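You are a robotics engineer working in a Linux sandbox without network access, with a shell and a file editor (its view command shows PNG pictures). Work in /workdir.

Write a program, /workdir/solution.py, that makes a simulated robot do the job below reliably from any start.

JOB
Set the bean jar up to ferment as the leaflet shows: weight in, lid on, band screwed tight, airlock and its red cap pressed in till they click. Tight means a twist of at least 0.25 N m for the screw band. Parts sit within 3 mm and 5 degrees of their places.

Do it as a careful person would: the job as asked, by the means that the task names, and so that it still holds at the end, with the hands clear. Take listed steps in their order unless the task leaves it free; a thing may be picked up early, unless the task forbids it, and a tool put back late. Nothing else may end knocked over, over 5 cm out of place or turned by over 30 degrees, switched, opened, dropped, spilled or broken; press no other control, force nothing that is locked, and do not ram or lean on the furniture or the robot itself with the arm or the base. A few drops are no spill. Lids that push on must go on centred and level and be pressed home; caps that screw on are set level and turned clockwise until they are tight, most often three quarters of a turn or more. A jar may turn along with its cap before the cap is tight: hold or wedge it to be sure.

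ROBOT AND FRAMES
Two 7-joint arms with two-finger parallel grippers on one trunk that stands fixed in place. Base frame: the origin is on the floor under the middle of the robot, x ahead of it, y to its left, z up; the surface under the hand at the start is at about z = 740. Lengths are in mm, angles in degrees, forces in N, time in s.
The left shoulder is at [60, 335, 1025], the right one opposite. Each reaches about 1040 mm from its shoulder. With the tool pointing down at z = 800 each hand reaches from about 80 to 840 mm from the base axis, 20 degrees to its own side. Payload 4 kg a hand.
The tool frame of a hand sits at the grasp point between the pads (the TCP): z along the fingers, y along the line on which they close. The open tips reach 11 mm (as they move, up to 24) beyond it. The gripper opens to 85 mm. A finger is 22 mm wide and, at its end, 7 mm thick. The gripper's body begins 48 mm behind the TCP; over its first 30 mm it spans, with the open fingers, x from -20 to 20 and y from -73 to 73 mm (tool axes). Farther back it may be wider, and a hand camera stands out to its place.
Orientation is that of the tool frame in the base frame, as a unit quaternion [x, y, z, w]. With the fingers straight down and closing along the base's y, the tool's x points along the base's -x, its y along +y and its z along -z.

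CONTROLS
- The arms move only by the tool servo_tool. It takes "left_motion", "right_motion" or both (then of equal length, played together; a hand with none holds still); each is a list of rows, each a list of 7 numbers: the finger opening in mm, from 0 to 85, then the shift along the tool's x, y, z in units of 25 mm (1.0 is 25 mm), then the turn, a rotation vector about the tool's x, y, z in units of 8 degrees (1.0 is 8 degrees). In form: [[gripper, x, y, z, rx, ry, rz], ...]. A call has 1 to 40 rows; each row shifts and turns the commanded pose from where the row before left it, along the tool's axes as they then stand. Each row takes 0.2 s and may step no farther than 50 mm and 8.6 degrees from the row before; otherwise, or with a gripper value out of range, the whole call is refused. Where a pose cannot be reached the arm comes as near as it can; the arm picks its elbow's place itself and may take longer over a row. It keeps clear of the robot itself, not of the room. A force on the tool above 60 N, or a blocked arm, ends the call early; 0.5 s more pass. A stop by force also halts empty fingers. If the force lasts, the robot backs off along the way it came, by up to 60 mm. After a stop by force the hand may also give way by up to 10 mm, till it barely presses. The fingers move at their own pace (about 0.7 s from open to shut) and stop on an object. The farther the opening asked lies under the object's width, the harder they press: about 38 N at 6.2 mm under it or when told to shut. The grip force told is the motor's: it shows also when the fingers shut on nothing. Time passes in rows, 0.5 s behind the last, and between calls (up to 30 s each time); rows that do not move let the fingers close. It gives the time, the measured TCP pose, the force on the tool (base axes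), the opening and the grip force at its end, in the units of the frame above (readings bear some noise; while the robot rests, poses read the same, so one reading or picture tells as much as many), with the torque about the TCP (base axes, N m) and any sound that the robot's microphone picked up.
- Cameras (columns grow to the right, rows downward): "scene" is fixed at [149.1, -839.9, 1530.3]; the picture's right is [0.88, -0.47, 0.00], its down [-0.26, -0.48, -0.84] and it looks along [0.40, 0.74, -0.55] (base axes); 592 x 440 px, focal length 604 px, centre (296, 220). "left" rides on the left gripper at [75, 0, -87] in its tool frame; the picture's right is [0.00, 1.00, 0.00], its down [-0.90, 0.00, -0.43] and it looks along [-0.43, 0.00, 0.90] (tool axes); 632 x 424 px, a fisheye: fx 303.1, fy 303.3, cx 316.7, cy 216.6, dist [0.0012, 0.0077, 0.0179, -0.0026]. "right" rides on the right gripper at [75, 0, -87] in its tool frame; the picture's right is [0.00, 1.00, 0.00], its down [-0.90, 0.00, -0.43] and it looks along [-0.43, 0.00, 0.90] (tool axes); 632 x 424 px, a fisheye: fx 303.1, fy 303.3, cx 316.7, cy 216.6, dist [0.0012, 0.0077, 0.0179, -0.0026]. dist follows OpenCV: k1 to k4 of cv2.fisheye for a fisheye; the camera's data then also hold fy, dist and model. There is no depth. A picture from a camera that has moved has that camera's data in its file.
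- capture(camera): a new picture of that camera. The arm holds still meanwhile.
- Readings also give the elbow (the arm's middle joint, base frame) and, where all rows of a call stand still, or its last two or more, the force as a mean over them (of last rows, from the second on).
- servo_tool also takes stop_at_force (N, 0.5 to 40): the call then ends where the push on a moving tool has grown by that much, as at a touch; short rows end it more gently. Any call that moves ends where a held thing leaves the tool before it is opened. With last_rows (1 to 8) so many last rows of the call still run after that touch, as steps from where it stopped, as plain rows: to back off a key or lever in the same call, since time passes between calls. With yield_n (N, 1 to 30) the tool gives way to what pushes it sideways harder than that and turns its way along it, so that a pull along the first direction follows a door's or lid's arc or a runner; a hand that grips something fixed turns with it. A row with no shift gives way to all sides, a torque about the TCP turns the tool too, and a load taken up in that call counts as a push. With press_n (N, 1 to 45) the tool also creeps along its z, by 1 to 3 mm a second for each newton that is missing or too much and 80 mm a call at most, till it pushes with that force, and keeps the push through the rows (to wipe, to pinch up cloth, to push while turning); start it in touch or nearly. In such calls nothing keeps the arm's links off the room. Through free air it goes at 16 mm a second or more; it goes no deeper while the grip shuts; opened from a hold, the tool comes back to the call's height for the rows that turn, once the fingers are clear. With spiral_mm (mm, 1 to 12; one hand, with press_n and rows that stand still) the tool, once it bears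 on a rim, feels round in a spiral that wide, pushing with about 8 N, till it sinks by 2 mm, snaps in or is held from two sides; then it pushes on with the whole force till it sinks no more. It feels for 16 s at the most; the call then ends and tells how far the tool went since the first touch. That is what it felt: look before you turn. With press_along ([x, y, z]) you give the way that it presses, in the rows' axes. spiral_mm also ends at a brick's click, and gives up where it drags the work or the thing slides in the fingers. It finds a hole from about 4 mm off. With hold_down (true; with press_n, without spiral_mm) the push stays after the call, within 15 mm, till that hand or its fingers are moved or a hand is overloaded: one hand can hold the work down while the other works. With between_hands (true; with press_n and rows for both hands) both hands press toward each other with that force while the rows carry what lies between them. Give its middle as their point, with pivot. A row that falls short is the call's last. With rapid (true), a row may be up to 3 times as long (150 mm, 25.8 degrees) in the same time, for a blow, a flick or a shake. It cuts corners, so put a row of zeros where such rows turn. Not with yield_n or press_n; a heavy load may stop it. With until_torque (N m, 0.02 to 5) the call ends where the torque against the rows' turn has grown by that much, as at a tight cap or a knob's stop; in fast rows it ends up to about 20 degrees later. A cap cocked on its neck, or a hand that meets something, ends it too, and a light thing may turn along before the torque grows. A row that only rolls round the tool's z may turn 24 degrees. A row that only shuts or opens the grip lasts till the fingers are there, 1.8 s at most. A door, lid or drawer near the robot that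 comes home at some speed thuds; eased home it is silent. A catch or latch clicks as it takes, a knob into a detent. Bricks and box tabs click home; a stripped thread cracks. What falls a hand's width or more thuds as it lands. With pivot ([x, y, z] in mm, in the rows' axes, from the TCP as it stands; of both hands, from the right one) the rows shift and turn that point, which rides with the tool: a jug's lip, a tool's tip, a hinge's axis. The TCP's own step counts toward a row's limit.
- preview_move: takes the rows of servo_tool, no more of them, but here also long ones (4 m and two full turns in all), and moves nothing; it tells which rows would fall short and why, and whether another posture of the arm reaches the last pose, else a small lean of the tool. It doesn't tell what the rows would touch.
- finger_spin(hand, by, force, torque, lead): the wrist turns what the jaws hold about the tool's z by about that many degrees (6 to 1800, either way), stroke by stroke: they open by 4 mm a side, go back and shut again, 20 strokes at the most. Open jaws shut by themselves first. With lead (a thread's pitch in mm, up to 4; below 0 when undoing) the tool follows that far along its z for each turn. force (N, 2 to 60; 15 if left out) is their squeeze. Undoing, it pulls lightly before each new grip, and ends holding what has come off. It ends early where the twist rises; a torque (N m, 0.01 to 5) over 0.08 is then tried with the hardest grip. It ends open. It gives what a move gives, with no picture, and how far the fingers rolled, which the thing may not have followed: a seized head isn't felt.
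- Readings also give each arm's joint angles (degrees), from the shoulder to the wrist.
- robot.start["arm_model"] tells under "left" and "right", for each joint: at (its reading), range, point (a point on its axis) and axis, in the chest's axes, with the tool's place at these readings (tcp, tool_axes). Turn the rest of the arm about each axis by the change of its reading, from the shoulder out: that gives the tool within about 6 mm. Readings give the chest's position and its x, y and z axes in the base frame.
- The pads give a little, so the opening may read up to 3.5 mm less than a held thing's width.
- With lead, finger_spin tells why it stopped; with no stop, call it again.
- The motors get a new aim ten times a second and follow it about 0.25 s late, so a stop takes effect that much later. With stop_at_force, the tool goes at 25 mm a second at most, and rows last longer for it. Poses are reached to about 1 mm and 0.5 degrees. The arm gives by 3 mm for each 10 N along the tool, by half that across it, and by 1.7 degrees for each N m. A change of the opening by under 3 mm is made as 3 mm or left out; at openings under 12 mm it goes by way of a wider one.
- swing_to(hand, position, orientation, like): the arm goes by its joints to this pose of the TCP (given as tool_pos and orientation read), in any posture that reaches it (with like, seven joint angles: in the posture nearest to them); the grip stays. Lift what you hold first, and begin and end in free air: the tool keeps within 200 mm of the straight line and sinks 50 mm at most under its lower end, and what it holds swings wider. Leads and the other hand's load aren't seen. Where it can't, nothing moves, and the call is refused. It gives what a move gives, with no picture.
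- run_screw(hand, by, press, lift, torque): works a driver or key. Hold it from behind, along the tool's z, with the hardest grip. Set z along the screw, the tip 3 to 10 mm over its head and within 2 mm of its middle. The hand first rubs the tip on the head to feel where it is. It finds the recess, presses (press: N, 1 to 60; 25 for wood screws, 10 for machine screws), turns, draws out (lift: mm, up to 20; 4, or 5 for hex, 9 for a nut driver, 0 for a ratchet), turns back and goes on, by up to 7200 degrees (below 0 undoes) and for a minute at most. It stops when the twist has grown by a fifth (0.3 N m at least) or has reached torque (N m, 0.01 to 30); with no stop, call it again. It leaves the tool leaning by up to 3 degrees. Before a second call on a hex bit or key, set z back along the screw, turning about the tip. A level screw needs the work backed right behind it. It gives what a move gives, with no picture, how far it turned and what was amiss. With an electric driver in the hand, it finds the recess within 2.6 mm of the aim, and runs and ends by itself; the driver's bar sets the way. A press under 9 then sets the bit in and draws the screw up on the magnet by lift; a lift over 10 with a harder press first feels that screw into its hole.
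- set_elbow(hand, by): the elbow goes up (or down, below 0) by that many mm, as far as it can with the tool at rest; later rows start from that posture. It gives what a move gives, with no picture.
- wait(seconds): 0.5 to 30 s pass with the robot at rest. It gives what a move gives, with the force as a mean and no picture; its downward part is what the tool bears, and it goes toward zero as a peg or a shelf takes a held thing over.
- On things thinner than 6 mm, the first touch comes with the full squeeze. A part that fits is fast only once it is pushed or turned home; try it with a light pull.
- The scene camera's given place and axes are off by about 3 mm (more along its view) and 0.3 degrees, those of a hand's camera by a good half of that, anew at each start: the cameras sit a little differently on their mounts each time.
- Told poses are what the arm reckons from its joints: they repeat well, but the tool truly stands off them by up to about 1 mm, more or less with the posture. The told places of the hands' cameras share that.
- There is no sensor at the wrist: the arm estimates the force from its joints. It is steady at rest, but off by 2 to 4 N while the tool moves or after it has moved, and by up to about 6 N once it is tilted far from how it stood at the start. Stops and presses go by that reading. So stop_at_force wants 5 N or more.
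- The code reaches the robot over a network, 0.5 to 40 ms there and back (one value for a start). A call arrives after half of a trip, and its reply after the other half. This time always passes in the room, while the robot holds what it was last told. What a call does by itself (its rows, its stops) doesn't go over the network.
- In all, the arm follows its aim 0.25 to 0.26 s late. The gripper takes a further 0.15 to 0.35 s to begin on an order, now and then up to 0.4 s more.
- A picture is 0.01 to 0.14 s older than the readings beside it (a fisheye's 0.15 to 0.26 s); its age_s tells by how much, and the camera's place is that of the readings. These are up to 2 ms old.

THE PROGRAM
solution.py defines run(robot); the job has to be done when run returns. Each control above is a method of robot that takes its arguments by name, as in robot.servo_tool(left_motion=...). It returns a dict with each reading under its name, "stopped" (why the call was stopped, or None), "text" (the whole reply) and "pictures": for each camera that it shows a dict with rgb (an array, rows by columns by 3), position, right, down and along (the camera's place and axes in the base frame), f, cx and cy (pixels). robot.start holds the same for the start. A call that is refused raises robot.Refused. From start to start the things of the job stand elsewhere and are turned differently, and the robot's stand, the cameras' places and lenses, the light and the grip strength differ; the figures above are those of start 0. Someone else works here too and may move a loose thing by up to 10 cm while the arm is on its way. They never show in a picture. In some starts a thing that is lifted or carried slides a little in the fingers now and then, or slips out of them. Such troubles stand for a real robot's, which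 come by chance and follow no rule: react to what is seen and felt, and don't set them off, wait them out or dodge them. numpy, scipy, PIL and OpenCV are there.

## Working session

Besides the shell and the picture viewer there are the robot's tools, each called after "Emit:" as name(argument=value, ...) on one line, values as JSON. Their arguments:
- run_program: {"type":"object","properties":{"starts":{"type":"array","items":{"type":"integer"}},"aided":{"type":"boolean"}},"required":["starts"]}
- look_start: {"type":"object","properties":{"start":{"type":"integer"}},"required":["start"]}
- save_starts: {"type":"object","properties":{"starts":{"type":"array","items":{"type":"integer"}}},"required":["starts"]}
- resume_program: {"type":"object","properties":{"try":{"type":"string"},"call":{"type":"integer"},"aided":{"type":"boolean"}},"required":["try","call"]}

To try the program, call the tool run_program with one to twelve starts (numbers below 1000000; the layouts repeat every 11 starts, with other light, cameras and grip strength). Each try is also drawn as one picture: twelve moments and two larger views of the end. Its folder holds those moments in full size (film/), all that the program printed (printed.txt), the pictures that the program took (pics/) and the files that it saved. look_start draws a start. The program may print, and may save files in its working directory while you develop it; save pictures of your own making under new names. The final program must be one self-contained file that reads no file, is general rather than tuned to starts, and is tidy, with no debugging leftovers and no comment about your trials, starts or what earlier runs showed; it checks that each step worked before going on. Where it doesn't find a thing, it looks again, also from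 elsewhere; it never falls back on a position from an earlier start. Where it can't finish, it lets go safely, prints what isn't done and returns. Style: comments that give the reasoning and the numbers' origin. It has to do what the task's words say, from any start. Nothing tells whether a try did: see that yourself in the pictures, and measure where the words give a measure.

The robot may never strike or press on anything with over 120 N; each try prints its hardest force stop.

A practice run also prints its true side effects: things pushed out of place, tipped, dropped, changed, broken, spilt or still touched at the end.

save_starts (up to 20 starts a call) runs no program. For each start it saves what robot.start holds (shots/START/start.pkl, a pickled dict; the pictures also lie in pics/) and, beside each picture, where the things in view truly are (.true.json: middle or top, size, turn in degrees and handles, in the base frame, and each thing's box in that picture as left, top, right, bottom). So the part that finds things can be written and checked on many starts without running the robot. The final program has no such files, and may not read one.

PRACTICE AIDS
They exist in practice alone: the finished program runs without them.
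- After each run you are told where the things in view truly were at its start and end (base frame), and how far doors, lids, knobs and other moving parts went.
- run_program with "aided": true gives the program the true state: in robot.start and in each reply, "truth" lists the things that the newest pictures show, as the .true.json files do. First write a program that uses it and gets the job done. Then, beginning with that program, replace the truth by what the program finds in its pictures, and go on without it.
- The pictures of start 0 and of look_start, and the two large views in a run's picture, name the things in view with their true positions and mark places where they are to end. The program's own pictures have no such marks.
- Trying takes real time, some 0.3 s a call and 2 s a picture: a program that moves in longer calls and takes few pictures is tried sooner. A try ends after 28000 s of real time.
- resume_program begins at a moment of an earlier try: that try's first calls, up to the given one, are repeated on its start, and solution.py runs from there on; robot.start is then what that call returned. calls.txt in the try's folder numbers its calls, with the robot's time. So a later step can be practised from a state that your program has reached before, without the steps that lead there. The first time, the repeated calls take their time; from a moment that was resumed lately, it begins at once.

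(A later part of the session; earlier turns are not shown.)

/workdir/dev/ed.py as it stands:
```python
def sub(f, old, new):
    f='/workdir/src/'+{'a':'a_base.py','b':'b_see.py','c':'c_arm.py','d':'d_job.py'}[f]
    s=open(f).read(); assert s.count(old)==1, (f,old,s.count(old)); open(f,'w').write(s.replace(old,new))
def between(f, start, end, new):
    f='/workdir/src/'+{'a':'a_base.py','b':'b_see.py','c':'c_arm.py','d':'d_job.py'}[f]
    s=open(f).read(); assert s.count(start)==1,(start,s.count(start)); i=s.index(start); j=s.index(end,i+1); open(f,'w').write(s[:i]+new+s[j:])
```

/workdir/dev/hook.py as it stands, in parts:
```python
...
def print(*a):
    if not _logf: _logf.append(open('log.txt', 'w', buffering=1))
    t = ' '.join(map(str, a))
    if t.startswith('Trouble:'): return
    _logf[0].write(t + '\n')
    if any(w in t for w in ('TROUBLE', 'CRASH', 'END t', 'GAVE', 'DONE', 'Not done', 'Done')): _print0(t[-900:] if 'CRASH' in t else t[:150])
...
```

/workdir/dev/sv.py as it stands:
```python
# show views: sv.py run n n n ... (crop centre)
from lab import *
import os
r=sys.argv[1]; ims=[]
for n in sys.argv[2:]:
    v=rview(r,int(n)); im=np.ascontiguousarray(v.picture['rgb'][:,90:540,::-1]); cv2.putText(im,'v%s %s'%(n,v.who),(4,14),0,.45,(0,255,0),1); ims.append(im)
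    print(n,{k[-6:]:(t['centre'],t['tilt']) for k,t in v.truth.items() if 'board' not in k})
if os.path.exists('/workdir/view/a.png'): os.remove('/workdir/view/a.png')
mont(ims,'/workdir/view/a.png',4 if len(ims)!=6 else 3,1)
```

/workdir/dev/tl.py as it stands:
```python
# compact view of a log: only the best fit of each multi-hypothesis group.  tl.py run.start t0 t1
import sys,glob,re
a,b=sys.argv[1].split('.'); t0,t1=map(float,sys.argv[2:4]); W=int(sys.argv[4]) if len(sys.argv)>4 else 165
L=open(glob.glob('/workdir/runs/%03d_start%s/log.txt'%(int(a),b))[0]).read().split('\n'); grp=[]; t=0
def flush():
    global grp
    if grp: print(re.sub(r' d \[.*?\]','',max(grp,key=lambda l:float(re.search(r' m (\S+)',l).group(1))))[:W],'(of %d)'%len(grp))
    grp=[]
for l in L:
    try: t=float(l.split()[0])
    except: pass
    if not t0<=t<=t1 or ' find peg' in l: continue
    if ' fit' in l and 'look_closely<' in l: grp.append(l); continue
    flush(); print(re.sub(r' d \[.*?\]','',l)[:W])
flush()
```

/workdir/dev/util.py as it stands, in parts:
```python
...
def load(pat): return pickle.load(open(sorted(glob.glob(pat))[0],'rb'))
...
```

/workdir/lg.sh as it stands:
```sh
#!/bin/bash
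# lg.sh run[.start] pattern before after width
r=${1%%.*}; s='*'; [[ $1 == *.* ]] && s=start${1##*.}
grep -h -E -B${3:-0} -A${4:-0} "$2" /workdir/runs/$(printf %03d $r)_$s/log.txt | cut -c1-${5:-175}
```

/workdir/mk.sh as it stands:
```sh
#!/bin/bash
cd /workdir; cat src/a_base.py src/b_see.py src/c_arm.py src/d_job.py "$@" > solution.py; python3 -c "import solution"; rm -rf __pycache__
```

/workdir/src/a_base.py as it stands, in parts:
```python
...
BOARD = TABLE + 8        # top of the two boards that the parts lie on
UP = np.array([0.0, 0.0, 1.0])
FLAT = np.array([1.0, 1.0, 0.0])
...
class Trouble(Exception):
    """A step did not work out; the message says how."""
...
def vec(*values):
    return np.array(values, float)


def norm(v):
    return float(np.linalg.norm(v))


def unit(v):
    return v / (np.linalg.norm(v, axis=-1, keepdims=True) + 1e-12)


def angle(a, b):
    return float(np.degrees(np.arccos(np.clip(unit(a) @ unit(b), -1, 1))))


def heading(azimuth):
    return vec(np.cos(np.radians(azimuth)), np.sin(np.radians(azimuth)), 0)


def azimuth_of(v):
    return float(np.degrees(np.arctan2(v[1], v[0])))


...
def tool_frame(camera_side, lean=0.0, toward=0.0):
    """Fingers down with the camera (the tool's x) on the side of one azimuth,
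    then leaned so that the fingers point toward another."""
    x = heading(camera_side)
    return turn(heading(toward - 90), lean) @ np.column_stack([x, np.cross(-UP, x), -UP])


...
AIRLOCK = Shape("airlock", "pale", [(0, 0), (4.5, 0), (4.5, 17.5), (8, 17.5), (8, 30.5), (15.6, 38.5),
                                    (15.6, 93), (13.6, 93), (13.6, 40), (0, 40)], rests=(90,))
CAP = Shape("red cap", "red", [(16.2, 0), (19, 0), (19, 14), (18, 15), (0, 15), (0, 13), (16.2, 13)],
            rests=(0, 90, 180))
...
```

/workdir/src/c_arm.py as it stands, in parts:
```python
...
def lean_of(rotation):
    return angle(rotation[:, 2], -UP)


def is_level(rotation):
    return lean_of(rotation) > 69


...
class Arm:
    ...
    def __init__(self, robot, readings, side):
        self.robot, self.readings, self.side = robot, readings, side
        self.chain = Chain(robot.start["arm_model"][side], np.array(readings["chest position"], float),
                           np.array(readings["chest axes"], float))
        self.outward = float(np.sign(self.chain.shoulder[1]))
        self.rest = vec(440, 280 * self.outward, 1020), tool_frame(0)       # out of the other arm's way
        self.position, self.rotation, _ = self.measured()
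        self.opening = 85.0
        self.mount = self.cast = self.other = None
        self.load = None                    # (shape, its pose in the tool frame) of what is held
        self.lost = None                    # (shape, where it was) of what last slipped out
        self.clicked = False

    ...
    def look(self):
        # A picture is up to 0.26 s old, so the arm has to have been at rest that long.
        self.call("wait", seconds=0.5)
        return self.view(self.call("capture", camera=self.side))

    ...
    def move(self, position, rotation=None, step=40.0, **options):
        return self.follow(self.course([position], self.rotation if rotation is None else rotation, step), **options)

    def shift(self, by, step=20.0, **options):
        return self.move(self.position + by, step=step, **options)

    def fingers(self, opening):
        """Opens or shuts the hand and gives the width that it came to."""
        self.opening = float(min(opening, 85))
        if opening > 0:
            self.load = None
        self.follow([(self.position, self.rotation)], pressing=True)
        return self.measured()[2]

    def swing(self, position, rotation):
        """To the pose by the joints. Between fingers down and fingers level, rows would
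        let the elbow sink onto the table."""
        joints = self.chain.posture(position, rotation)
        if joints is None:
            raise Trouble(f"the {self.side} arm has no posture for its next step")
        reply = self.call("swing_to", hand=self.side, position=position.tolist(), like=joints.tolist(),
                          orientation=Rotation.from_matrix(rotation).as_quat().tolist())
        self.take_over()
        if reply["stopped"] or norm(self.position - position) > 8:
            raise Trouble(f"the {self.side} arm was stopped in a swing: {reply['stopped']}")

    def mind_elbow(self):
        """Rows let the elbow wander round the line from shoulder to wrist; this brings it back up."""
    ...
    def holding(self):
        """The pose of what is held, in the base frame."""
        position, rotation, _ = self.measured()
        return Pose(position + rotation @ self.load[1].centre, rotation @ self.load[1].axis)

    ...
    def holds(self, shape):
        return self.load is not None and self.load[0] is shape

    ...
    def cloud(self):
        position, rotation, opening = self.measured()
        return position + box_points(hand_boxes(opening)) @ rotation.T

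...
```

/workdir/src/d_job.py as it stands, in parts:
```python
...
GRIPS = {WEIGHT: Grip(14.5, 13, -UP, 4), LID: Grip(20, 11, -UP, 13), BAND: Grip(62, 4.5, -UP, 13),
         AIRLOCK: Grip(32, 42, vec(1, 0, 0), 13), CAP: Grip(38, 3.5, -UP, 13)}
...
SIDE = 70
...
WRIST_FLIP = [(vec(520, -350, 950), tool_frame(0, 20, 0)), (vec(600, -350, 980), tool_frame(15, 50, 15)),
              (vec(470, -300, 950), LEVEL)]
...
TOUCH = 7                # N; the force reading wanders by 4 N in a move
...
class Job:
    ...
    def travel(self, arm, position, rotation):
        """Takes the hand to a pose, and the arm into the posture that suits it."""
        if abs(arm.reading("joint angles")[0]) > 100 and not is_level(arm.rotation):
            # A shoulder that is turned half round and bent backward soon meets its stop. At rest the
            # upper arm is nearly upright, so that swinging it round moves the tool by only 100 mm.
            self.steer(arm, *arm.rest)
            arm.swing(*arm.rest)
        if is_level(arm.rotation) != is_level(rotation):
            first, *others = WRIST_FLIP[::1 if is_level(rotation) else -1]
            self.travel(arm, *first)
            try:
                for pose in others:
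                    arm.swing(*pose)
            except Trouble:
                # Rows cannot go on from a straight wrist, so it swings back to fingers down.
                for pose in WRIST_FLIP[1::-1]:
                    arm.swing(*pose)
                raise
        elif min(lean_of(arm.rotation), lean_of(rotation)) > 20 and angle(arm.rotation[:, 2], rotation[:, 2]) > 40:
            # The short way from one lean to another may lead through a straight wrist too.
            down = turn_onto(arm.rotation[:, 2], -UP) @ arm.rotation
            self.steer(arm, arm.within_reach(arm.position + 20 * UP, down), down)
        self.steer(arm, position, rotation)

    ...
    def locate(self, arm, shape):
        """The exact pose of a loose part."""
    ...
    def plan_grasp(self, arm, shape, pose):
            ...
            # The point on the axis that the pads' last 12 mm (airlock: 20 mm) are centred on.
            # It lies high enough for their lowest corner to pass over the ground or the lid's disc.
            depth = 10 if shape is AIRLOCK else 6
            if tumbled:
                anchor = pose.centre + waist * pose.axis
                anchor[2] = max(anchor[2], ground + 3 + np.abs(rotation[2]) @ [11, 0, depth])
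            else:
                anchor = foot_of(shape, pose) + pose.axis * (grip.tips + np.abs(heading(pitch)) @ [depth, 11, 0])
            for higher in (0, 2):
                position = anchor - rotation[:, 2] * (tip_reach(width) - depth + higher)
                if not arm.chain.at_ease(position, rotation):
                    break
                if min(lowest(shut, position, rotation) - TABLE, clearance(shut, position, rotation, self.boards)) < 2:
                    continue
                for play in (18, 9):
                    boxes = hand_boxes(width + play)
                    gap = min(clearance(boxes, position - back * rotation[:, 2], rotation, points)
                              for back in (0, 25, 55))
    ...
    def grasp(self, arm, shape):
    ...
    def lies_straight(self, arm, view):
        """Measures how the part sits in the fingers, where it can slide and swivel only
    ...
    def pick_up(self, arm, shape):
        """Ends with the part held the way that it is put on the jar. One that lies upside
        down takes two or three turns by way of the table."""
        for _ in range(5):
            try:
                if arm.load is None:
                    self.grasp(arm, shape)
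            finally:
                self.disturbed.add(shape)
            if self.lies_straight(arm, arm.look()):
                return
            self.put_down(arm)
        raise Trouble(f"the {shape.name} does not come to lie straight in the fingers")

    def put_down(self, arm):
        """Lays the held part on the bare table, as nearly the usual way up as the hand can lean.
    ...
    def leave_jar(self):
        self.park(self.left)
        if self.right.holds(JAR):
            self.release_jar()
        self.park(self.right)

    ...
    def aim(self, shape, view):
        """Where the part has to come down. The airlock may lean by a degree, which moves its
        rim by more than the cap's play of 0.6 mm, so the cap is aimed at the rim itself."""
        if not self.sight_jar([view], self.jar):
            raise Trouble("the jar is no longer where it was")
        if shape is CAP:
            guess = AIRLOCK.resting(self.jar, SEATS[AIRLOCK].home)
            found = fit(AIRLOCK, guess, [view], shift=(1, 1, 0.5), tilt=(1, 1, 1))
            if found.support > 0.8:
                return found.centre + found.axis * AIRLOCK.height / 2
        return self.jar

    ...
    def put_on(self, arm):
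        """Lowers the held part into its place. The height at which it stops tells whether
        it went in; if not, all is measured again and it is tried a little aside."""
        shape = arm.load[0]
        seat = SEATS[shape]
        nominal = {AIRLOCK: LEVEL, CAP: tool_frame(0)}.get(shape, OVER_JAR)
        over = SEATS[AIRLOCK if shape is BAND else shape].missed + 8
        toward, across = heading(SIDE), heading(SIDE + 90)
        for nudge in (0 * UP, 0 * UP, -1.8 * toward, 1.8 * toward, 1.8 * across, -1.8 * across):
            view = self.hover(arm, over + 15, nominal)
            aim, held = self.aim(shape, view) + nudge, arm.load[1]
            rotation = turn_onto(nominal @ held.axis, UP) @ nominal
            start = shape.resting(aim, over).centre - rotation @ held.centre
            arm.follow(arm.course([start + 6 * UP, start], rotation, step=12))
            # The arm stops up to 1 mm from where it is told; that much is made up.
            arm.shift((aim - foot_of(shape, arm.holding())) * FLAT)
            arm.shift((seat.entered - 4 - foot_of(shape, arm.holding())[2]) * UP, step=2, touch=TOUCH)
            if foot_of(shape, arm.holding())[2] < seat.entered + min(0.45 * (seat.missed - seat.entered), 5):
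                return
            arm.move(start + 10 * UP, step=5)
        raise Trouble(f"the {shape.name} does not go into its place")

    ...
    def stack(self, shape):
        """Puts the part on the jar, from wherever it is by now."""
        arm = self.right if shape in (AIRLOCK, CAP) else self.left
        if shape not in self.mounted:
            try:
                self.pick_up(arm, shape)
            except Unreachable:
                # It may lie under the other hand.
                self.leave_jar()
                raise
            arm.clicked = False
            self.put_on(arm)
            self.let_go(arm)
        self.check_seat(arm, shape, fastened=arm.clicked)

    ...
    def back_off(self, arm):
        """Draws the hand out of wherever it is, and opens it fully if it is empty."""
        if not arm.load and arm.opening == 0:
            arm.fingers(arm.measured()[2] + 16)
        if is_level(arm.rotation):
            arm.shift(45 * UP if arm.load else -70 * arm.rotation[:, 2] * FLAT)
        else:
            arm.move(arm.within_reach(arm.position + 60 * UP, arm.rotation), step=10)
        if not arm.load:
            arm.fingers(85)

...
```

```bash
cd /workdir && python3 dev/tl.py 35.51 330 450 170 | grep -v "find " | head -24; echo; python3 dev/tl.py 35.55 540 600 200 | head -30; echo; python3 dev/tl.py 35.57 395 530 170 | grep -v "find "
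```

```text
 330.2   fit62 airlock grasp<pick_up v[46] s 0.78 m 57 c [705.5 -253.5 763.5] tilt 89.6 err [-0.5 0.5 -0.5]
 334.1   fit63 airlock grasp<pick_up v[47] s 0.87 m 91 c [705.8 -253.8 763.9] tilt 89.3 err [-0.2 0.2 -0.1]
 337.9   fit64 airlock lies_straight<pick_up v[48] s 0.94 m 89 c [705.8 -254.3 818.1] tilt 88.9 err [0.8 -0.3 0.1]
 337.9 #214 TROUBLE travel<travel: the airlock slipped out of the fingers
 341.5 #215 FAILED CALL r servo_tool travel<travel<hover pos [580.2 -318.0 911.1] w 0.0 | stopped in row 15 (right hand): the held thing left the tool | thud
 356.2   fit65 airlock look_closely<locate v[51, 52] s 0.89 m 163 c [588.4 -190.2 755.4] tilt 88.0 err [-0.6 -0.2 -0.6] (of 1)
 356.2 #229 TROUBLE plan_grasp<grasp: the right hand cannot get at the airlock
 369.5   fit66 airlock look_closely<locate v[53, 54] s 0.62 m 91 c [588.9 -190.0 755.5] tilt 88.9 err [-0.1 -0.0 -0.5] (of 1)
 369.5 #239 TROUBLE plan_grasp<grasp: the right hand cannot get at the airlock
 382.2   fit67 airlock look_closely<locate v[55, 56] s 0.68 m 102 c [588.9 -189.9 755.7] tilt 88.7 err [-0.1 0.1 -0.3] (of 1)
 382.2 #249 TROUBLE plan_grasp<grasp: the right hand cannot get at the airlock
 395.1   fit68 airlock look_closely<locate v[57, 58] s 0.67 m 97 c [588.7 -190.1 755.6] tilt 88.8 err [-0.3 -0.1 -0.4] (of 1)
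 395.1 #259 TROUBLE plan_grasp<grasp: the right hand cannot get at the airlock
 410.6   fit69 airlock look_closely<locate v[59, 60] s 0.67 m 103 c [588.8 -190.0 755.7] tilt 88.6 err [-0.2 0.0 -0.3] (of 1)
 410.6 #269 TROUBLE plan_grasp<grasp: the right hand cannot get at the airlock
 424.5   fit70 airlock look_closely<locate v[61, 62] s 0.63 m 92 c [588.6 -190.0 755.2] tilt 88.9 err [-0.4 -0.0 -0.8] (of 1)
 424.5 #279 TROUBLE plan_grasp<grasp: the right hand cannot get at the airlock
 438.9   fit71 airlock look_closely<locate v[63, 64] s 0.65 m 94 c [588.5 -190.1 755.2] tilt 89.0 err [-0.5 -0.1 -0.8] (of 1)
 438.9   grasp airlock pos [593.1 -195.4 770.8] cam az -27 lean 10 askew 0 width 32 (0.4 s)
 445.7   fit72 airlock grasp<pick_up v[65] s 0.89 m 66 c [588.9 -190.0 755.3] tilt 89.4 err [-0.1 0.0 -0.7]
 449.6   fit73 airlock grasp<pick_up v[66] s 0.77 m 65 c [588.2 -190.1 755.3] tilt 89.5 err [-0.8 -0.1 -0.7]

 540.4   fit92 ew band sight_jar<take_jar v[79] s 0.73 m 125 c [479.5 -42.9 871.7] tilt 0.1 err [0.5 0.1 0.7]
 542.8   fit93 ew band sight_jar<take_jar v[80] s 0.79 m 148 c [479.7 -43.2 871.6] tilt 0.1 err [0.7 -0.2 0.6]
 551.3   fit94 ew band set_jar_down<release_jar v[81] s 0.77 m 134 c [660.2 -25.5 882.1] tilt 3.1 err [0.2 -0.5 0.1] tt 2
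 570.7 #404 TROUBLE travel<close_views: the right arm did not get where it was sent
 575.0 #410 TROUBLE travel<close_views: the right arm did not get where it was sent
 577.1 #413 TROUBLE travel<close_views: the right arm did not get where it was sent
 579.3 #416 TROUBLE travel<close_views: the right arm did not get where it was sent
 582.4 #418 TROUBLE travel<park: the right arm did not get where it was sent
 585.3 #422 TROUBLE travel<park: the right arm did not get where it was sent
 588.1 #426 TROUBLE travel<park: the right arm did not get where it was sent
 591.0 #430 TROUBLE travel<park: the right arm did not get where it was sent
Not done: put the jar back, draw the hands back.
END t 591 calls 430 pics 84


 407.7 #271 r servo_tool press<click_in pos [467.5 -47.3 991.5] F [-1.6 -2.4 26.6] w 22.4 J [12, 33, -39, 79, 21, 75, -52] |  | snap 
       press [467.5 -47.3 991.5] [-1.6 -2.4 26.6]
 417.1   fit45 ew band sight_jar<find_jar v[57, 58] s 0.64 m 45 c [467.1 -48.3 871.8] tilt 0.0 err [-0.9 -0.3 0.8]
 417.1   fit46 airlock check_seat<click_in v[57, 58] s 0.70 m 95 c [466.5 -48.8 921.9] tilt 1.4 err [-1.5 0.2 1.9] tt 1
 423.3   fit47 red cap look_closely<locate v[59, 60] s 1.00 m 121 c [707.5 -349.5 756.9] tilt 1.4 err [-0.5 0.5 1.9] (of 1)
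 423.3   grasp red cap pos [707.5 -349.5 774.3] cam az 0 lean 0 askew 0 width 38 (0.2 s)
 427.8   fit48 red cap grasp<pick_up v[61] s 1.00 m 56 c [707.2 -349.4 755.9] tilt 0.1 err [-0.8 0.6 0.9]
 431.6   fit49 red cap grasp<pick_up v[62] s 0.95 m 82 c [707.3 -349.9 756.0] tilt 0.3 err [-0.7 0.1 1.0]
 435.8   fit50 red cap lies_straight<pick_up v[63] s 1.00 m 58 c [707.5 -349.6 811.0] tilt 0.5 err [-0.5 -0.6 1.0]
 441.4   fit51 red cap lies_straight<hover v[64] s 1.00 m 62 c [391.7 -48.0 998.4] tilt 1.1 err [-0.3 0.0 1.4]
 441.4   fit52 ew band sight_jar<aim v[64] s 0.69 m 9 c [467.7 -47.5 871.5] tilt 0.0 err [-0.3 0.5 0.5]
 441.4   fit53 airlock aim<put_on v[64] s 0.97 m 77 c [467.2 -47.9 920.8] tilt 0.5 err [-0.8 1.1 0.8] tt 1
 446.6   DESCENT red cap foot [-1.0 0.2 975.1] -> [0.1 -0.3 966.3]
 450.0   fit54 red cap lies_straight<hover v[65] s 0.94 m 71 c [391.9 -47.0 998.2] tilt 0.2 err [-0.1 -1.0 1.2]
 450.0   fit55 ew band sight_jar<aim v[65] s 0.62 m -17 c [467.6 -47.8 871.5] tilt 0.0 err [-0.4 0.2 0.5]
 450.0   fit56 airlock aim<put_on v[65] s 0.97 m 73 c [467.2 -48.2 920.8] tilt 0.5 err [-0.8 -0.2 0.8]
 455.3   DESCENT red cap foot [-0.4 -0.0 975.0] -> [-0.2 -0.4 966.2]
 458.7   fit57 red cap lies_straight<hover v[66] s 1.00 m 58 c [392.0 -47.8 997.4] tilt 0.4 err [-0.0 -0.8 1.4]
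 458.7   fit58 ew band sight_jar<aim v[66] s 0.52 m -30 c [468.4 -47.4 871.5] tilt 0.0 err [0.4 0.6 0.5]
 458.7   fit59 airlock aim<put_on v[66] s 0.82 m 57 c [467.1 -47.8 920.8] tilt 0.5 err [0.1 0.2 0.8]
 463.8   DESCENT red cap foot [-1.0 -1.9 974.7] -> [-0.6 -1.8 968.2]
 467.2   fit60 red cap lies_straight<hover v[67] s 1.00 m 56 c [393.3 -48.1 998.0] tilt 1.0 err [0.3 -1.1 1.0] tt 1
 467.2   fit61 ew band sight_jar<aim v[67] s 0.74 m 23 c [467.7 -47.6 871.5] tilt 0.0 err [-0.3 0.4 0.5]
 467.2   fit62 airlock aim<put_on v[67] s 1.00 m 101 c [467.9 -47.6 920.9] tilt 0.6 err [-0.1 0.4 0.9] tt 1
 472.2   DESCENT red cap foot [0.8 1.7 974.9] -> [0.5 0.3 966.9]
 475.6   fit63 red cap lies_straight<hover v[68] s 0.92 m 55 c [392.6 -46.3 997.3] tilt 1.7 err [-0.4 -0.3 1.3] tt 1
 475.6   fit64 ew band sight_jar<aim v[68] s 0.73 m 21 c [467.9 -47.5 871.5] tilt 0.0 err [-0.1 0.5 0.5]
 475.6   fit65 airlock aim<put_on v[68] s 1.00 m 98 c [467.6 -47.2 920.9] tilt 0.4 err [-0.4 0.8 0.9] tt 1
 480.9   DESCENT red cap foot [-1.6 0.3 974.9] -> [-1.7 0.5 967.5]
 484.1   fit66 red cap lies_straight<hover v[69] s 1.00 m 55 c [392.3 -47.9 997.3] tilt 1.2 err [0.3 0.1 1.3] tt 1
 484.1   fit67 ew band sight_jar<aim v[69] s 0.66 m -1 c [467.8 -47.3 871.5] tilt 0.0 err [-0.2 0.7 0.5]
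 484.1   fit68 airlock aim<put_on v[69] s 1.00 m 91 c [467.7 -47.5 920.9] tilt 0.2 err [-0.3 0.5 0.9] tt 1
 489.1   DESCENT red cap foot [1.6 -0.4 974.5] -> [1.2 0.1 966.7]
 490.4 #340 TROUBLE put_on<stack: the red cap does not go into its place
 494.6   fit69 red cap lies_straight<pick_up v[70] s 0.95 m 65 c [469.9 -48.9 1052.5] tilt 0.2 err [-0.1 0.1 1.5]
 496.8   fit70 red cap lies_straight<hover v[71] s 1.00 m 56 c [392.7 -46.8 997.2] tilt 1.9 err [-0.3 -0.8 1.2] tt 1
 496.8   fit71 ew band sight_jar<aim v[71] s 0.76 m 23 c [467.9 -47.5 871.5] tilt 0.0 err [-0.1 0.5 0.5]
 496.8   fit72 airlock aim<put_on v[71] s 1.00 m 94 c [467.8 -47.3 920.9] tilt 0.2 err [-0.2 0.7 0.9] tt 1
 502.8   DESCENT red cap foot [-1.0 0.5 975.4] -> [0.3 -0.2 958.7]
       press [468.2 -47.6 985.2] [-0.4 -1.0 2.6]
       press [468.1 -47.3 985.1] [-0.9 -1.6 6.0]
       press [468.4 -46.8 985.0] [-1.2 -1.8 9.4]
 505.6 #354 r servo_tool press<let_go pos [468.3 -47.4 983.9] F [-1.3 -2.2 12.1] w 38.1 J [13, 34, -37, 78, 19, 75, -50] |  | snap 
       press [468.3 -47.4 983.9] [-1.3 -2.2 12.1]
 515.5   fit73 ew band sight_jar<find_jar v[72, 73] s 0.61 m 29 c [467.1 -48.0 871.8] tilt 0.0 err [-0.9 0.0 0.8]
 515.5   fit74 red cap check_seat<stack v[72, 73] s 0.97 m 109 c [467.7 -47.4 964.7] tilt 1.2 err [-0.3 -0.4 0.7]
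 519.8   fit75 ew band sight_jar<find_jar v[74, 75] s 0.62 m 19 c [467.1 -48.1 871.8] tilt 0.0 err [-0.9 -0.1 0.8]
```

```bash
cd /workdir && python3 dev/st.py 26 27 28 29 33 35 | tail -5; sed -n 394,412p runs/035_start55/calls.txt | tr '\n' ';'; cd dev && python3 sv.py 35.51 51 52 >/dev/null; cd ..; cat > solution.py <<'E'
def run(robot):
    s=robot.start
    for k in ('right_tool_pos','right_orientation','right_joint angles','right_elbow'): print(k,s[k])
    print(s['text'][:600])
E
```

```text
weight [1, 1, 1, 1, 1, 1, 1, 1, 1, 1, 1, 1, 1, 1, 1, 1, 1, 1, 1, 1, 1, 1, 1, 1, 1, 1, 1, 1, 1, 1, 1, 1, 1, 1, 1, 1, 1, 1, 1, 1, 1, 1, 1, 1, 1, 1, 1, 1, 1, 1]
lid [1, 1, 1, 1, 1, 1, 1, 1, 1, 1, 1, 1, 1, 1, 1, 1, 1, 1, 1, 1, 1, 1, 1, 1, 1, 1, 1, 1, 1, 1, 1, 1, 1, 1, 1, 1, 1, 1, 1, 1, 1, 1, 1, 1, 1, 1, 1, 1, 1, 1]
screw band [1, 1, 1, 1, 1, 1, 1, 1, 1, 1, 1, 1, 1, 1, 1, 1, 1, 1, 1, 1, 1, 1, 1, 1, 1, 1, 1, 1, 1, 1, 1, 1, 1, 1, 1, 1, 1, 1, 1, 1, 1, 1, 1, 1, 1, 1, 1, 1, 1, 1]
airlock [1, 1, 1, 2, 3, 1, 1, 3, 1, 3, 1, 1, 1, 1, 1, 1, 1, 1, 1, 1, 1, 1, 1, 1, 1, 1, 1, 1, 1, 1, 1, 1, 1, 2, 2, 1, 2, 1, 1, 1, 1, 1, 2, 1, 1, 2, 1, 2, 1]
red cap [4, 2, 1, 4, 1, 1, 2, 2, 4, 1, 1, 1, 1, 2, 1, 1, 1, 1, 1, 1, 1, 1, 1, 1, 1, 1, 1, 1, 1, 1, 1, 1, 1, 1, 1, 2, 1, 1, 1, 1, 1, 1, 1, 1, 1, 1, 1, 7, 1]
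394 551.3 s wait;395 551.3 s capture;396 552.2 s servo_tool;397 554.1 s servo_tool;398 556.7 s servo_tool;399 558.0 s servo_tool;400 566.9 s servo_tool;401 568.6 s servo_tool;402 569.6 s wait;403 569.6 s capture;404 570.7 s servo_tool;405 571.4 s servo_tool;406 572.2 s servo_tool;407 573.2 s servo_tool;408 574.2 s wait;409 574.2 s capture;410 575.0 s servo_tool;411 575.7 s servo_tool;412 576.4 s servo_tool;
```

View /workdir/view/a.png

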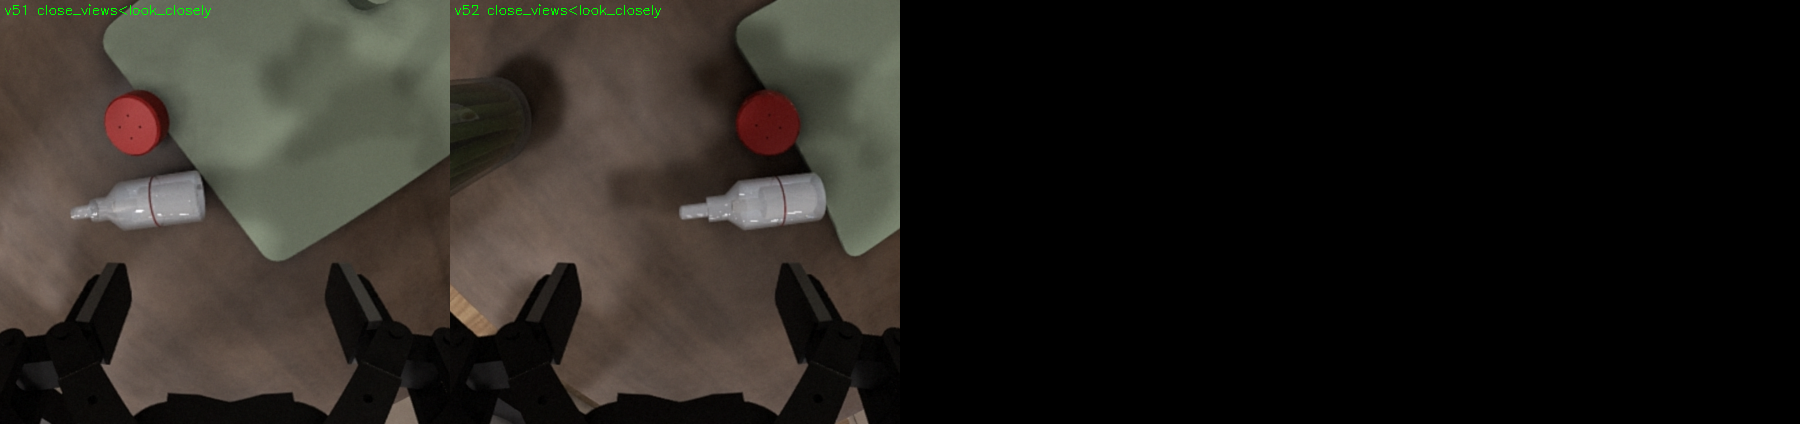

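Emit:
resume_program(try="035_start55", call=404)

```text
start 55: the program ran to its end; ended at 571 s after 0 calls; force stops 0; side effects: none; picture: runs/036_start55/film.png
truly, at the start (base frame, mm): bean jar middle [660.0, -24.0, 807.0], turned -70.0 degrees; pickle weight middle [619.0, 216.0, 761.0], turned -174.0 degrees; vented lid middle [674.0, 282.0, 759.0], turned 83.0 degrees; screw band middle [584.0, 119.0, 755.0], turned -170.0 degrees; airlock middle [653.0, -143.0, 764.0], turned -107.0 degrees; airlock cap middle [732.0, -229.0, 755.0], turned -171.0 degrees
truly, at the end (base frame, mm): bean jar middle [660.0, -26.0, 807.0], turned -65.0 degrees; pickle weight middle [660.0, -26.0, 855.0], turned -179.0 degrees; vented lid middle [660.0, -26.0, 880.0], turned 65.0 degrees; screw band middle [660.0, -26.0, 871.0], turned -49.0 degrees; airlock middle [660.0, -26.0, 920.0], turned 86.0 degrees; airlock cap middle [660.0, -25.0, 964.0], turned 150.0 degrees; pale green board middle [698.0, 182.0, 744.0], turned -99.0 degrees; pale green peg board middle [685.0, -196.0, 754.0], turned -95.0 degrees; fermenting leaflet middle [959.0, 61.0, 873.0], turned -90.0 degrees
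right_tool_pos [640.9, 26.4, 1050.3]
right_orientation [0.984, 0.13, 0.107, -0.053]
right_joint angles [36.2, 44.6, 14.7, 41.0, 167.9, -81.7, 168.5]
right_elbow [303.1, -160.0, 1323.1]
time: 570.7
left_tool_pos: [439.4, 279.9, 1020.8]
left_orientation: [1.0, 0.002, -0.002, -0.003]
left_contact_force: [-1.6, -0.3, 0.8]
left_ft_torque: [0.03, -0.26, 0.09]
left_gripper_width: 85.3
left_grasp_force: 0.0
left_joint angles: [10.2, 12.0, 3.3, 97.8, -0.5, 70.5, -7.0]
left_elbow: [147.1, 320.1, 1436.0]
right_tool_pos: [640.9, 26.4, 1050.3]
right_orientation: [0.984, 0.13, 0.107, -0.053]
right_contact_force: [0.9, -1.0, -0.6]
right_ft_torque: [0.12, 0.19, 0.04]
right_gripper_width: 85.3
right_grasp_force: 0.1
right_joint angles: [36.2, 44.6, 14.7, 41.0, 167.9, -81.7, 168.5]
right_elbo
```

```bash
cd /workdir && grep -n "is_level" src/*.py | cut -c1-150 && cd dev && python3 - <<'E'
from ed import *
sub('c','return lean_of(rotation) > 69','return lean_of(rotation) > 60')
sub('c','''        self.opening = 85.0
        self.mount''','''        self.opening = 85.0
        self.level = False                  # whether the wrist is bent for a level hand
        self.mount''')
sub('c','''            raise Trouble(f"the {self.side} arm was stopped in a swing: {reply['stopped']}")
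''','''            raise Trouble(f"the {self.side} arm was stopped in a swing: {reply['stopped']}")
        self.level = is_level(rotation)
''')
sub('d','> 100 and not is_level(arm.rotation):','> 100 and not arm.level:')
sub('d','''        if is_level(arm.rotation) != is_level(rotation):
            first, *others = WRIST_FLIP[::1 if is_level(rotation) else -1]
''','''        if arm.level != is_level(rotation):
            first, *others = WRIST_FLIP[::-1 if arm.level else 1]
''')
sub('d','''        elif min(lean_of(arm.rotation), lean_of(rotation)) > 20 and angle(arm.rotation[:, 2], rotation[:, 2]) > 40:
''','''        elif (not arm.level and min(lean_of(arm.rotation), lean_of(rotation)) > 20
              and angle(arm.rotation[:, 2], rotation[:, 2]) > 40):
''')
sub('d','''        if is_level(arm.rotation):
            arm.shift(45''','''        if arm.level:
            arm.shift(45''')
sub('d','''            for higher in (0, 2):
''','''            # Beside a board, the tips may have to stay up to 5 mm higher to clear it.
            for higher in (0, 2, 5):
''')
sub('d','''            if self.lies_straight(arm, arm.look()):
                return
            self.put_down(arm)
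        raise Trouble(f"the {shape.name} does not come to lie straight in the fingers")
''','''            if arm.holds(shape) and self.lies_straight(arm, arm.look()):
                return
            self.put_down(arm)
        raise Trouble(f"the {shape.name} does not come to lie straight in the fingers")

    def make_room(self, arm, shape):
        """Takes away what may keep the hand from a part: the other hand, and any part
        that lies so near it that a finger, 22 mm wide, may not fit between them."""
        self.leave_jar()
        if shape in self.places:
            points = shape.cloud(self.places[shape])
            for other in GRIPS:
                near = other in self.places and cdist(points, other.cloud(self.places[other])).min() < 25
                if near and other is not shape:
                    self.disturbed.add(other)
                    self.grasp(arm, other)
                    self.put_down(arm)
''')
sub('d','''                # It may lie under the other hand.
                self.leave_jar()
''','''                self.make_room(arm, shape)
''')
sub('d','''        toward, across = heading(SIDE), heading(SIDE + 90)
        for nudge in (0 * UP, 0 * UP, -1.8 * toward, 1.8 * toward, 1.8 * across, -1.8 * across):
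''','''        # Steps of the golden angle fill a disc of 2 mm evenly, about 1.2 mm apart: the cap's play.
        for miss in (0, *range(9)):
            nudge = 0.7 * np.sqrt(miss) * heading(137.5 * miss)
''')
sub('d',"the cap's play of 0.6 mm, so","the 0.6 mm that the cap allows, so")
E
cd ..; awk 'length>120 {print FILENAME": "FNR": "length}' src/*.py; ./mk.sh dev/hook.py; grep -n "def leave_jar" -A6 src/d_job.py
```

```text
src/c_arm.py:13:def is_level(rotation):
src/c_arm.py:64:                joints = min(ways, key=lambda way: abs(way[6 if is_level(rotation) else 4]))
src/d_job.py:63:        if abs(arm.reading("joint angles")[0]) > 100 and not is_level(arm.rotation):
src/d_job.py:68:        if is_level(arm.rotation) != is_level(rotation):
src/d_job.py:69:            first, *others = WRIST_FLIP[::1 if is_level(rotation) else -1]
src/d_job.py:660:        if is_level(arm.rotation):
501:    def leave_jar(self):
502-        self.park(self.left)
503-        if self.right.holds(JAR):
504-            self.release_jar()
505-        self.park(self.right)
506-
507-    def return_jar(self):
```

```bash
cd /workdir/dev && python3 - <<'E'
from ed import *
sub('d','''        if shape in self.places:
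            points = shape.cloud''','''        if shape in self.places and not arm.load:
            points = shape.cloud''')
E
cat > crowd.py <<'E'


# ======== development: lays the cap against the airlock first (not part of the final program)
_survey0 = Job.survey
def _survey(self):
    _survey0(self)
    arm = self.right
    if CAP in self.disturbed: return
    lock = self.locate(arm, AIRLOCK)
    self.pick_up(arm, CAP)
    side = unit(np.cross(lock.axis, UP))
    spots = [lock.centre + 8 * lock.axis + s * 41 * side for s in (1, -1)]
    spot = max(spots, key=lambda p: min([norm((p - q.centre) * FLAT) for s, q in self.places.items() if s is not AIRLOCK] + [norm((p - self.jar) * FLAT)]))
    R = min((tool_frame(azimuth_of(s * side)) for s in (1, -1)), key=lambda R: angle(R[:, 0], heading(0)))
    pos = vec(*spot[:2], BOARD + 9) - R @ arm.load[1].centre
    self.travel(arm, pos + 50 * UP, R)
    arm.move(pos - 9 * UP, step=3, touch=TOUCH)
    self.places[CAP] = arm.holding()
    arm.fingers(46); arm.shift(60 * UP); arm.fingers(85)
    print('DONE crowding', self.places[CAP].centre, lock.centre)
Job.survey = _survey
E
cd ..; ./mk.sh dev/hook.py dev/crowd.py
```

```text
(no output)
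```

Emit:
run_program(starts=[55,57,59], aided=true)

```text
start 55: the program ran to its end; ended at 550 s after 392 calls; force stops 0; side effects: none; picture: runs/037_start55/film.png
truly, at the start (base frame, mm): bean jar middle [660.0, -24.0, 807.0], turned -70.0 degrees; pickle weight middle [619.0, 216.0, 761.0], turned -174.0 degrees; vented lid middle [674.0, 282.0, 759.0], turned 83.0 degrees; screw band middle [584.0, 119.0, 755.0], turned -170.0 degrees; airlock middle [653.0, -143.0, 764.0], turned -107.0 degrees; airlock cap middle [732.0, -229.0, 755.0], turned -171.0 degrees
truly, at the end (base frame, mm): bean jar middle [660.0, -24.0, 807.0], turned -69.0 degrees; pickle weight middle [659.0, -24.0, 855.0], turned 176.0 degrees; vented lid middle [660.0, -24.0, 880.0], turned 63.0 degrees; screw band middle [660.0, -24.0, 871.0], turned -35.0 degrees; airlock middle [661.0, -23.0, 921.0], turned -114.0 degrees; airlock cap middle [661.0, -23.0, 964.0], turned 158.0 degrees; pale green peg board middle [685.0, -196.0, 754.0], turned -95.0 degrees; pale green board middle [698.0, 182.0, 744.0], turned -99.0 degrees
DONE crowding [571.7 -212.5 755.3] [612.9 -213.4 763.6]
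Done: the jar is set up to ferment.
END t 550 calls 392 pics 79

start 57: the program ran to its end; ended at 548 s after 380 calls; force stops 0; side effects: none; picture: runs/037_start57/film.png
truly, at the start (base frame, mm): bean jar middle [729.0, -91.0, 807.0], turned -74.0 degrees; pickle weight middle [770.0, 90.0, 761.0], turned -16.0 degrees; vented lid middle [627.0, 19.0, 756.0], turned -161.0 degrees; screw band middle [669.0, 142.0, 757.0], turned 18.0 degrees; airlock middle [743.0, -195.0, 764.0], turned -109.0 degrees; airlock cap middle [708.0, -350.0, 755.0], turned 172.0 degrees; pale green board middle [746.0, 110.0, 744.0], turned -90.0 degrees
truly, at the end (base frame, mm): bean jar middle [729.0, -89.0, 807.0], turned -72.0 degrees; pickle weight middle [729.0, -90.0, 855.0], turned -14.0 degrees; vented lid middle [729.0, -89.0, 880.0], turned 94.0 degrees; screw band middle [729.0, -89.0, 871.0], turned -173.0 degrees; airlock middle [729.0, -88.0, 921.0], turned -118.0 degrees; airlock cap middle [729.0, -88.0, 964.0], turned -150.0 degrees; pale green peg board middle [730.0, -272.0, 754.0], turned -94.0 degrees; pale green board middle [746.0, 110.0, 744.0], turned -90.0 degrees
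DONE crowding [761.0 -158.1 755.3] [742.6 -195.1 763.6]
 433.9 #291 TROUBLE press<click_in: the right arm was stopped: stopped in row 5 (right hand): the held thing left the tool; the commanded pose is now 
Done: the jar is set up to ferment.
END t 548 calls 380 pics 81

start 59: the program ran to its end; ended at 619 s after 436 calls; force stops 0; side effects: none; picture: runs/037_start59/film.png
truly, at the start (base frame, mm): bean jar middle [661.0, -13.0, 807.0], turned -105.0 degrees; pickle weight middle [766.0, 251.0, 761.0], turned 171.0 degrees; vented lid middle [582.0, 176.0, 759.0], turned 99.0 degrees; screw band middle [727.0, 125.0, 757.0], turned 172.0 degrees; airlock middle [710.0, -279.0, 764.0], turned 137.0 degrees; airlock cap middle [793.0, -138.0, 752.0], turned -126.0 degrees; pale green peg board middle [676.0, -231.0, 754.0], turned -96.0 degrees; pale green board middle [680.0, 164.0, 744.0], turned -79.0 degrees
truly, at the end (base frame, mm): bean jar middle [661.0, -14.0, 807.0], turned -105.0 degrees; pickle weight middle [660.0, -13.0, 855.0], turned 161.0 degrees; vented lid middle [661.0, -14.0, 880.0], turned 99.0 degrees; screw band middle [661.0, -14.0, 871.0], turned -13.0 degrees; airlock middle [661.0, -14.0, 920.0], turned -126.0 degrees; airlock cap middle [661.0, -14.0, 964.0], turned -110.0 degrees; pale green peg board middle [676.0, -231.0, 754.0], turned -96.0 degrees; pale green board middle [680.0, 164.0, 744.0], turned -79.0 degrees
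DONE crowding [738.8 -310.9 755.8] [709.5 -280.5 763.6]
Done: the jar is set up to ferment.
END t 619 calls 436 pics 92
```

```bash
cd /workdir && for s in 55 57 59; do echo "-- $s"; ./lg.sh 37.$s "grasp (airlock|red cap)|put_down|DESCENT (airlock|red)|lies_straight.*irlock|irlock lies" 0 0 150; done
```

```text
-- 55
  36.6   grasp red cap pos [732.1 -229.3 774.3] cam az 40 lean 0 askew 0 width 38 (0.2 s)
--
 328.0   grasp airlock pos [617.9 -205.3 780.9] cam az 101 lean 20 askew 0 width 32 (0.4 s)
--
 344.5   fit42 airlock lies_straight<pick_up v[53] s 0.92 m 63 c [614.3 -213.8 819.3] d [0.3 0.1 0.3] tilt 88.3 err [0.3 0.2 0.3]
 358.6   fit43 airlock lies_straight<hover v[54] s 0.74 m 69 c [479.5 -44.2 1007.9] d [0.2 -0.2 1.1] tilt 1.8 err [0.5 -1.2 0.9]
 360.6   fit44 airlock lies_straight<hover v[55] s 0.84 m 96 c [479.3 -42.9 961.6] d [0.1 0.0 -0.0] tilt 2.0 err [0.3 -0.9 0.6]
--
 364.8   DESCENT airlock foot [-0.1 -0.0 901.0] -> [0.2 0.4 886.4]
--
 425.6   grasp red cap pos [561.2 -211.4 771.8] cam az -0 lean 20 askew 0 width 38 (0.1 s)
--
 451.0   DESCENT red cap foot [-0.1 0.0 975.1] -> [0.5 0.1 958.2]
-- 57
  70.0   grasp red cap pos [707.5 -349.7 774.3] cam az 0 lean 0 askew 0 width 38 (0.1 s)
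--
 354.8   grasp airlock pos [747.4 -204.6 780.9] cam az -12 lean 20 askew 0 width 32 (0.4 s)
--
 369.4   fit42 airlock lies_straight<pick_up v[57] s 0.85 m 66 c [741.3 -197.1 818.9] d [-0.0 -0.1 0.3] tilt 89.2 err [-0.7 -0.1 0.9]
 382.5   fit43 airlock lies_straight<hover v[58] s 0.77 m 57 c [467.8 -54.7 1007.2] d [-0.4 -0.4 0.8] tilt 1.0 err [-0.2 0.3 0.2]
 384.5   fit44 airlock lies_straight<hover v[59] s 0.77 m 55 c [468.2 -54.4 961.6] d [-0.4 -0.2 0.2] tilt 1.0 err [-0.8 -0.4 0.6]
--
 389.7   DESCENT airlock foot [0.2 -0.7 899.8] -> [0.3 0.2 885.8]
--
 448.3   grasp red cap pos [760.8 -154.9 772.8] cam az 40 lean 6 askew 6 width 38 (0.1 s)
--
 473.2   DESCENT red cap foot [-1.3 -0.2 975.0] -> [-0.5 0.4 957.3]
-- 59
  30.0   grasp red cap pos [791.6 -138.1 773.9] cam az 30 lean 8 askew 18 width 38 (0.1 s)
--
  61.2   grasp red cap pos [501.2 -259.6 766.3] cam az 10 lean 0 askew 0 width 38 (0.1 s)
--
 348.1   grasp airlock pos [695.4 -286.0 780.5] cam az 61 lean 23 askew 168 width 32 (1.3 s)
--
 364.0   fit57 airlock lies_straight<pick_up v[55] s 0.76 m 37 c [707.9 -279.1 816.2] d [-0.1 -1.2 -1.7] tilt 89.6 err [-0.1 -2.1 -2.8]
--
 377.9   grasp airlock pos [494.3 -262.7 769.0] cam az -170 lean 0 askew 0 width 32 (0.1 s)
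--
 397.4   fit61 airlock lies_straight<pick_up v[60] s 0.79 m 55 c [501.8 -262.3 809.8] d [0.2 -0.0 -0.2] tilt 88.8 err [-0.2 -0.3 -0.2]
 416.8   fit62 airlock lies_straight<hover v[61] s 0.76 m 61 c [479.7 -42.9 1006.1] d [0.1 0.9 0.0] tilt 0.6 err [0.7 1.1 -0.9]
 419.0   fit63 airlock lies_straight<hover v[62] s 0.71 m 27 c [480.7 -41.1 960.6] d [1.1 2.9 -0.8] tilt 3.6 err [1.7 3.9 -1.4]
--
 424.0   DESCENT airlock foot [-1.0 0.4 899.7] -> [0.1 1.7 888.0]
 427.5   fit65 airlock lies_straight<hover v[63] s 0.68 m 28 c [478.5 -46.6 1006.2] d [-0.4 -1.6 0.3] tilt 2.0 err [1.5 2.4 -1.8]
 429.6   fit66 airlock lies_straight<hover v[64] s 0.71 m 27 c [479.7 -43.2 960.1] d [0.9 1.9 -0.6] tilt 4.8 err [1.7 3.8 -1.9]
--
 433.7   DESCENT airlock foot [-0.3 -0.6 899.5] -> [-0.4 0.3 889.0]
 437.2   fit68 airlock lies_straight<hover v[65] s 0.66 m 18 c [479.6 -45.1 1006.1] d [0.2 0.0 0.1] tilt 4.2 err [1.6 3.9 -1.9]
 439.3   fit69 airlock lies_straight<hover v[66] s 0.74 m 33 c [479.5 -44.8 961.4] d [0.2 0.3 -0.2] tilt 5.1 err [1.5 4.2 -2.6]
--
 443.6   DESCENT airlock foot [-0.3 0.7 899.9] -> [-0.1 1.3 887.9]
 447.1   fit71 airlock lies_straight<hover v[67] s 0.66 m 15 c [478.3 -46.2 1006.2] d [0.0 -0.5 -0.1] tilt 4.1 err [2.3 3.8 -2.8]
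 449.2   fit72 airlock lies_straight<hover v[68] s 0.72 m 26 c [478.3 -45.8 961.2] d [0.2 0.2 -0.1] tilt 4.7 err [2.3 4.2 -2.8]
--
 453.3   DESCENT airlock foot [0.0 -0.8 900.0] -> [-0.4 -1.7 889.7]
 456.8   fit74 airlock lies_straight<hover v[69] s 0.67 m 15 c [479.2 -44.8 1006.1] d [0.3 0.1 0.6] tilt 3.8 err [2.2 4.2 -1.9]
 458.8   fit75 airlock lies_straight<hover v[70] s 0.73 m 27 c [479.3 -44.8 960.8] d [0.1 -0.1 -0.1] tilt 4.2 err [2.3 4.2 -2.2]
--
 463.7   DESCENT airlock foot [0.5 1.2 899.7] -> [0.5 2.3 882.2]
--
 520.1   grasp red cap pos [738.8 -310.4 774.3] cam az 0 lean 0 askew 0 width 38 (0.1 s)
--
 544.8   DESCENT red cap foot [-0.3 -0.1 975.0] -> [0.2 1.2 957.6]
```

```bash
cd /workdir/dev && cat sf.py | head -40; python3 sf.py -c 4 37.59:62 37.59:63 37.59:66 37.55:44
```

```text
# show fits: sf.py [-z size] run:fit run:fit ...   (run:fitR refits with the present code)
from lab import *
args=sys.argv[1:]; size=None; cols=4
if args[0]=='-z': size=int(args[1]); args=args[2:]
if args[0]=='-c': cols=int(args[1]); args=args[2:]
ims=[]
for a in args:
    r,k=a.split(':'); re_=k.endswith('R'); f=rfits(r)[int(k.rstrip('R'))]; sh=globals()[f['shape']]; V=fviews(r,f)
    p=fit(sh,Pose(*f['guess']),V,f['shift'],f['tilt'],f['axes']) if re_ else Fit(*f['fit'])
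    if re_: print(a,p)
    for v in V:
        s=size or int(max(sh.radius*1.5,sh.height*.7)*303/norm(p.centre-v.eye))+8
        ims.append(cv2.resize(draw(v,[(sh,p)],size=s,z=380/2/s,label='%s v%d s%.2f'%(a,v.n,p.support)),(380,380)))
import os
if os.path.exists('/workdir/view/a.png'): os.remove('/workdir/view/a.png')
mont(ims,'/workdir/view/a.png',cols,1)
```

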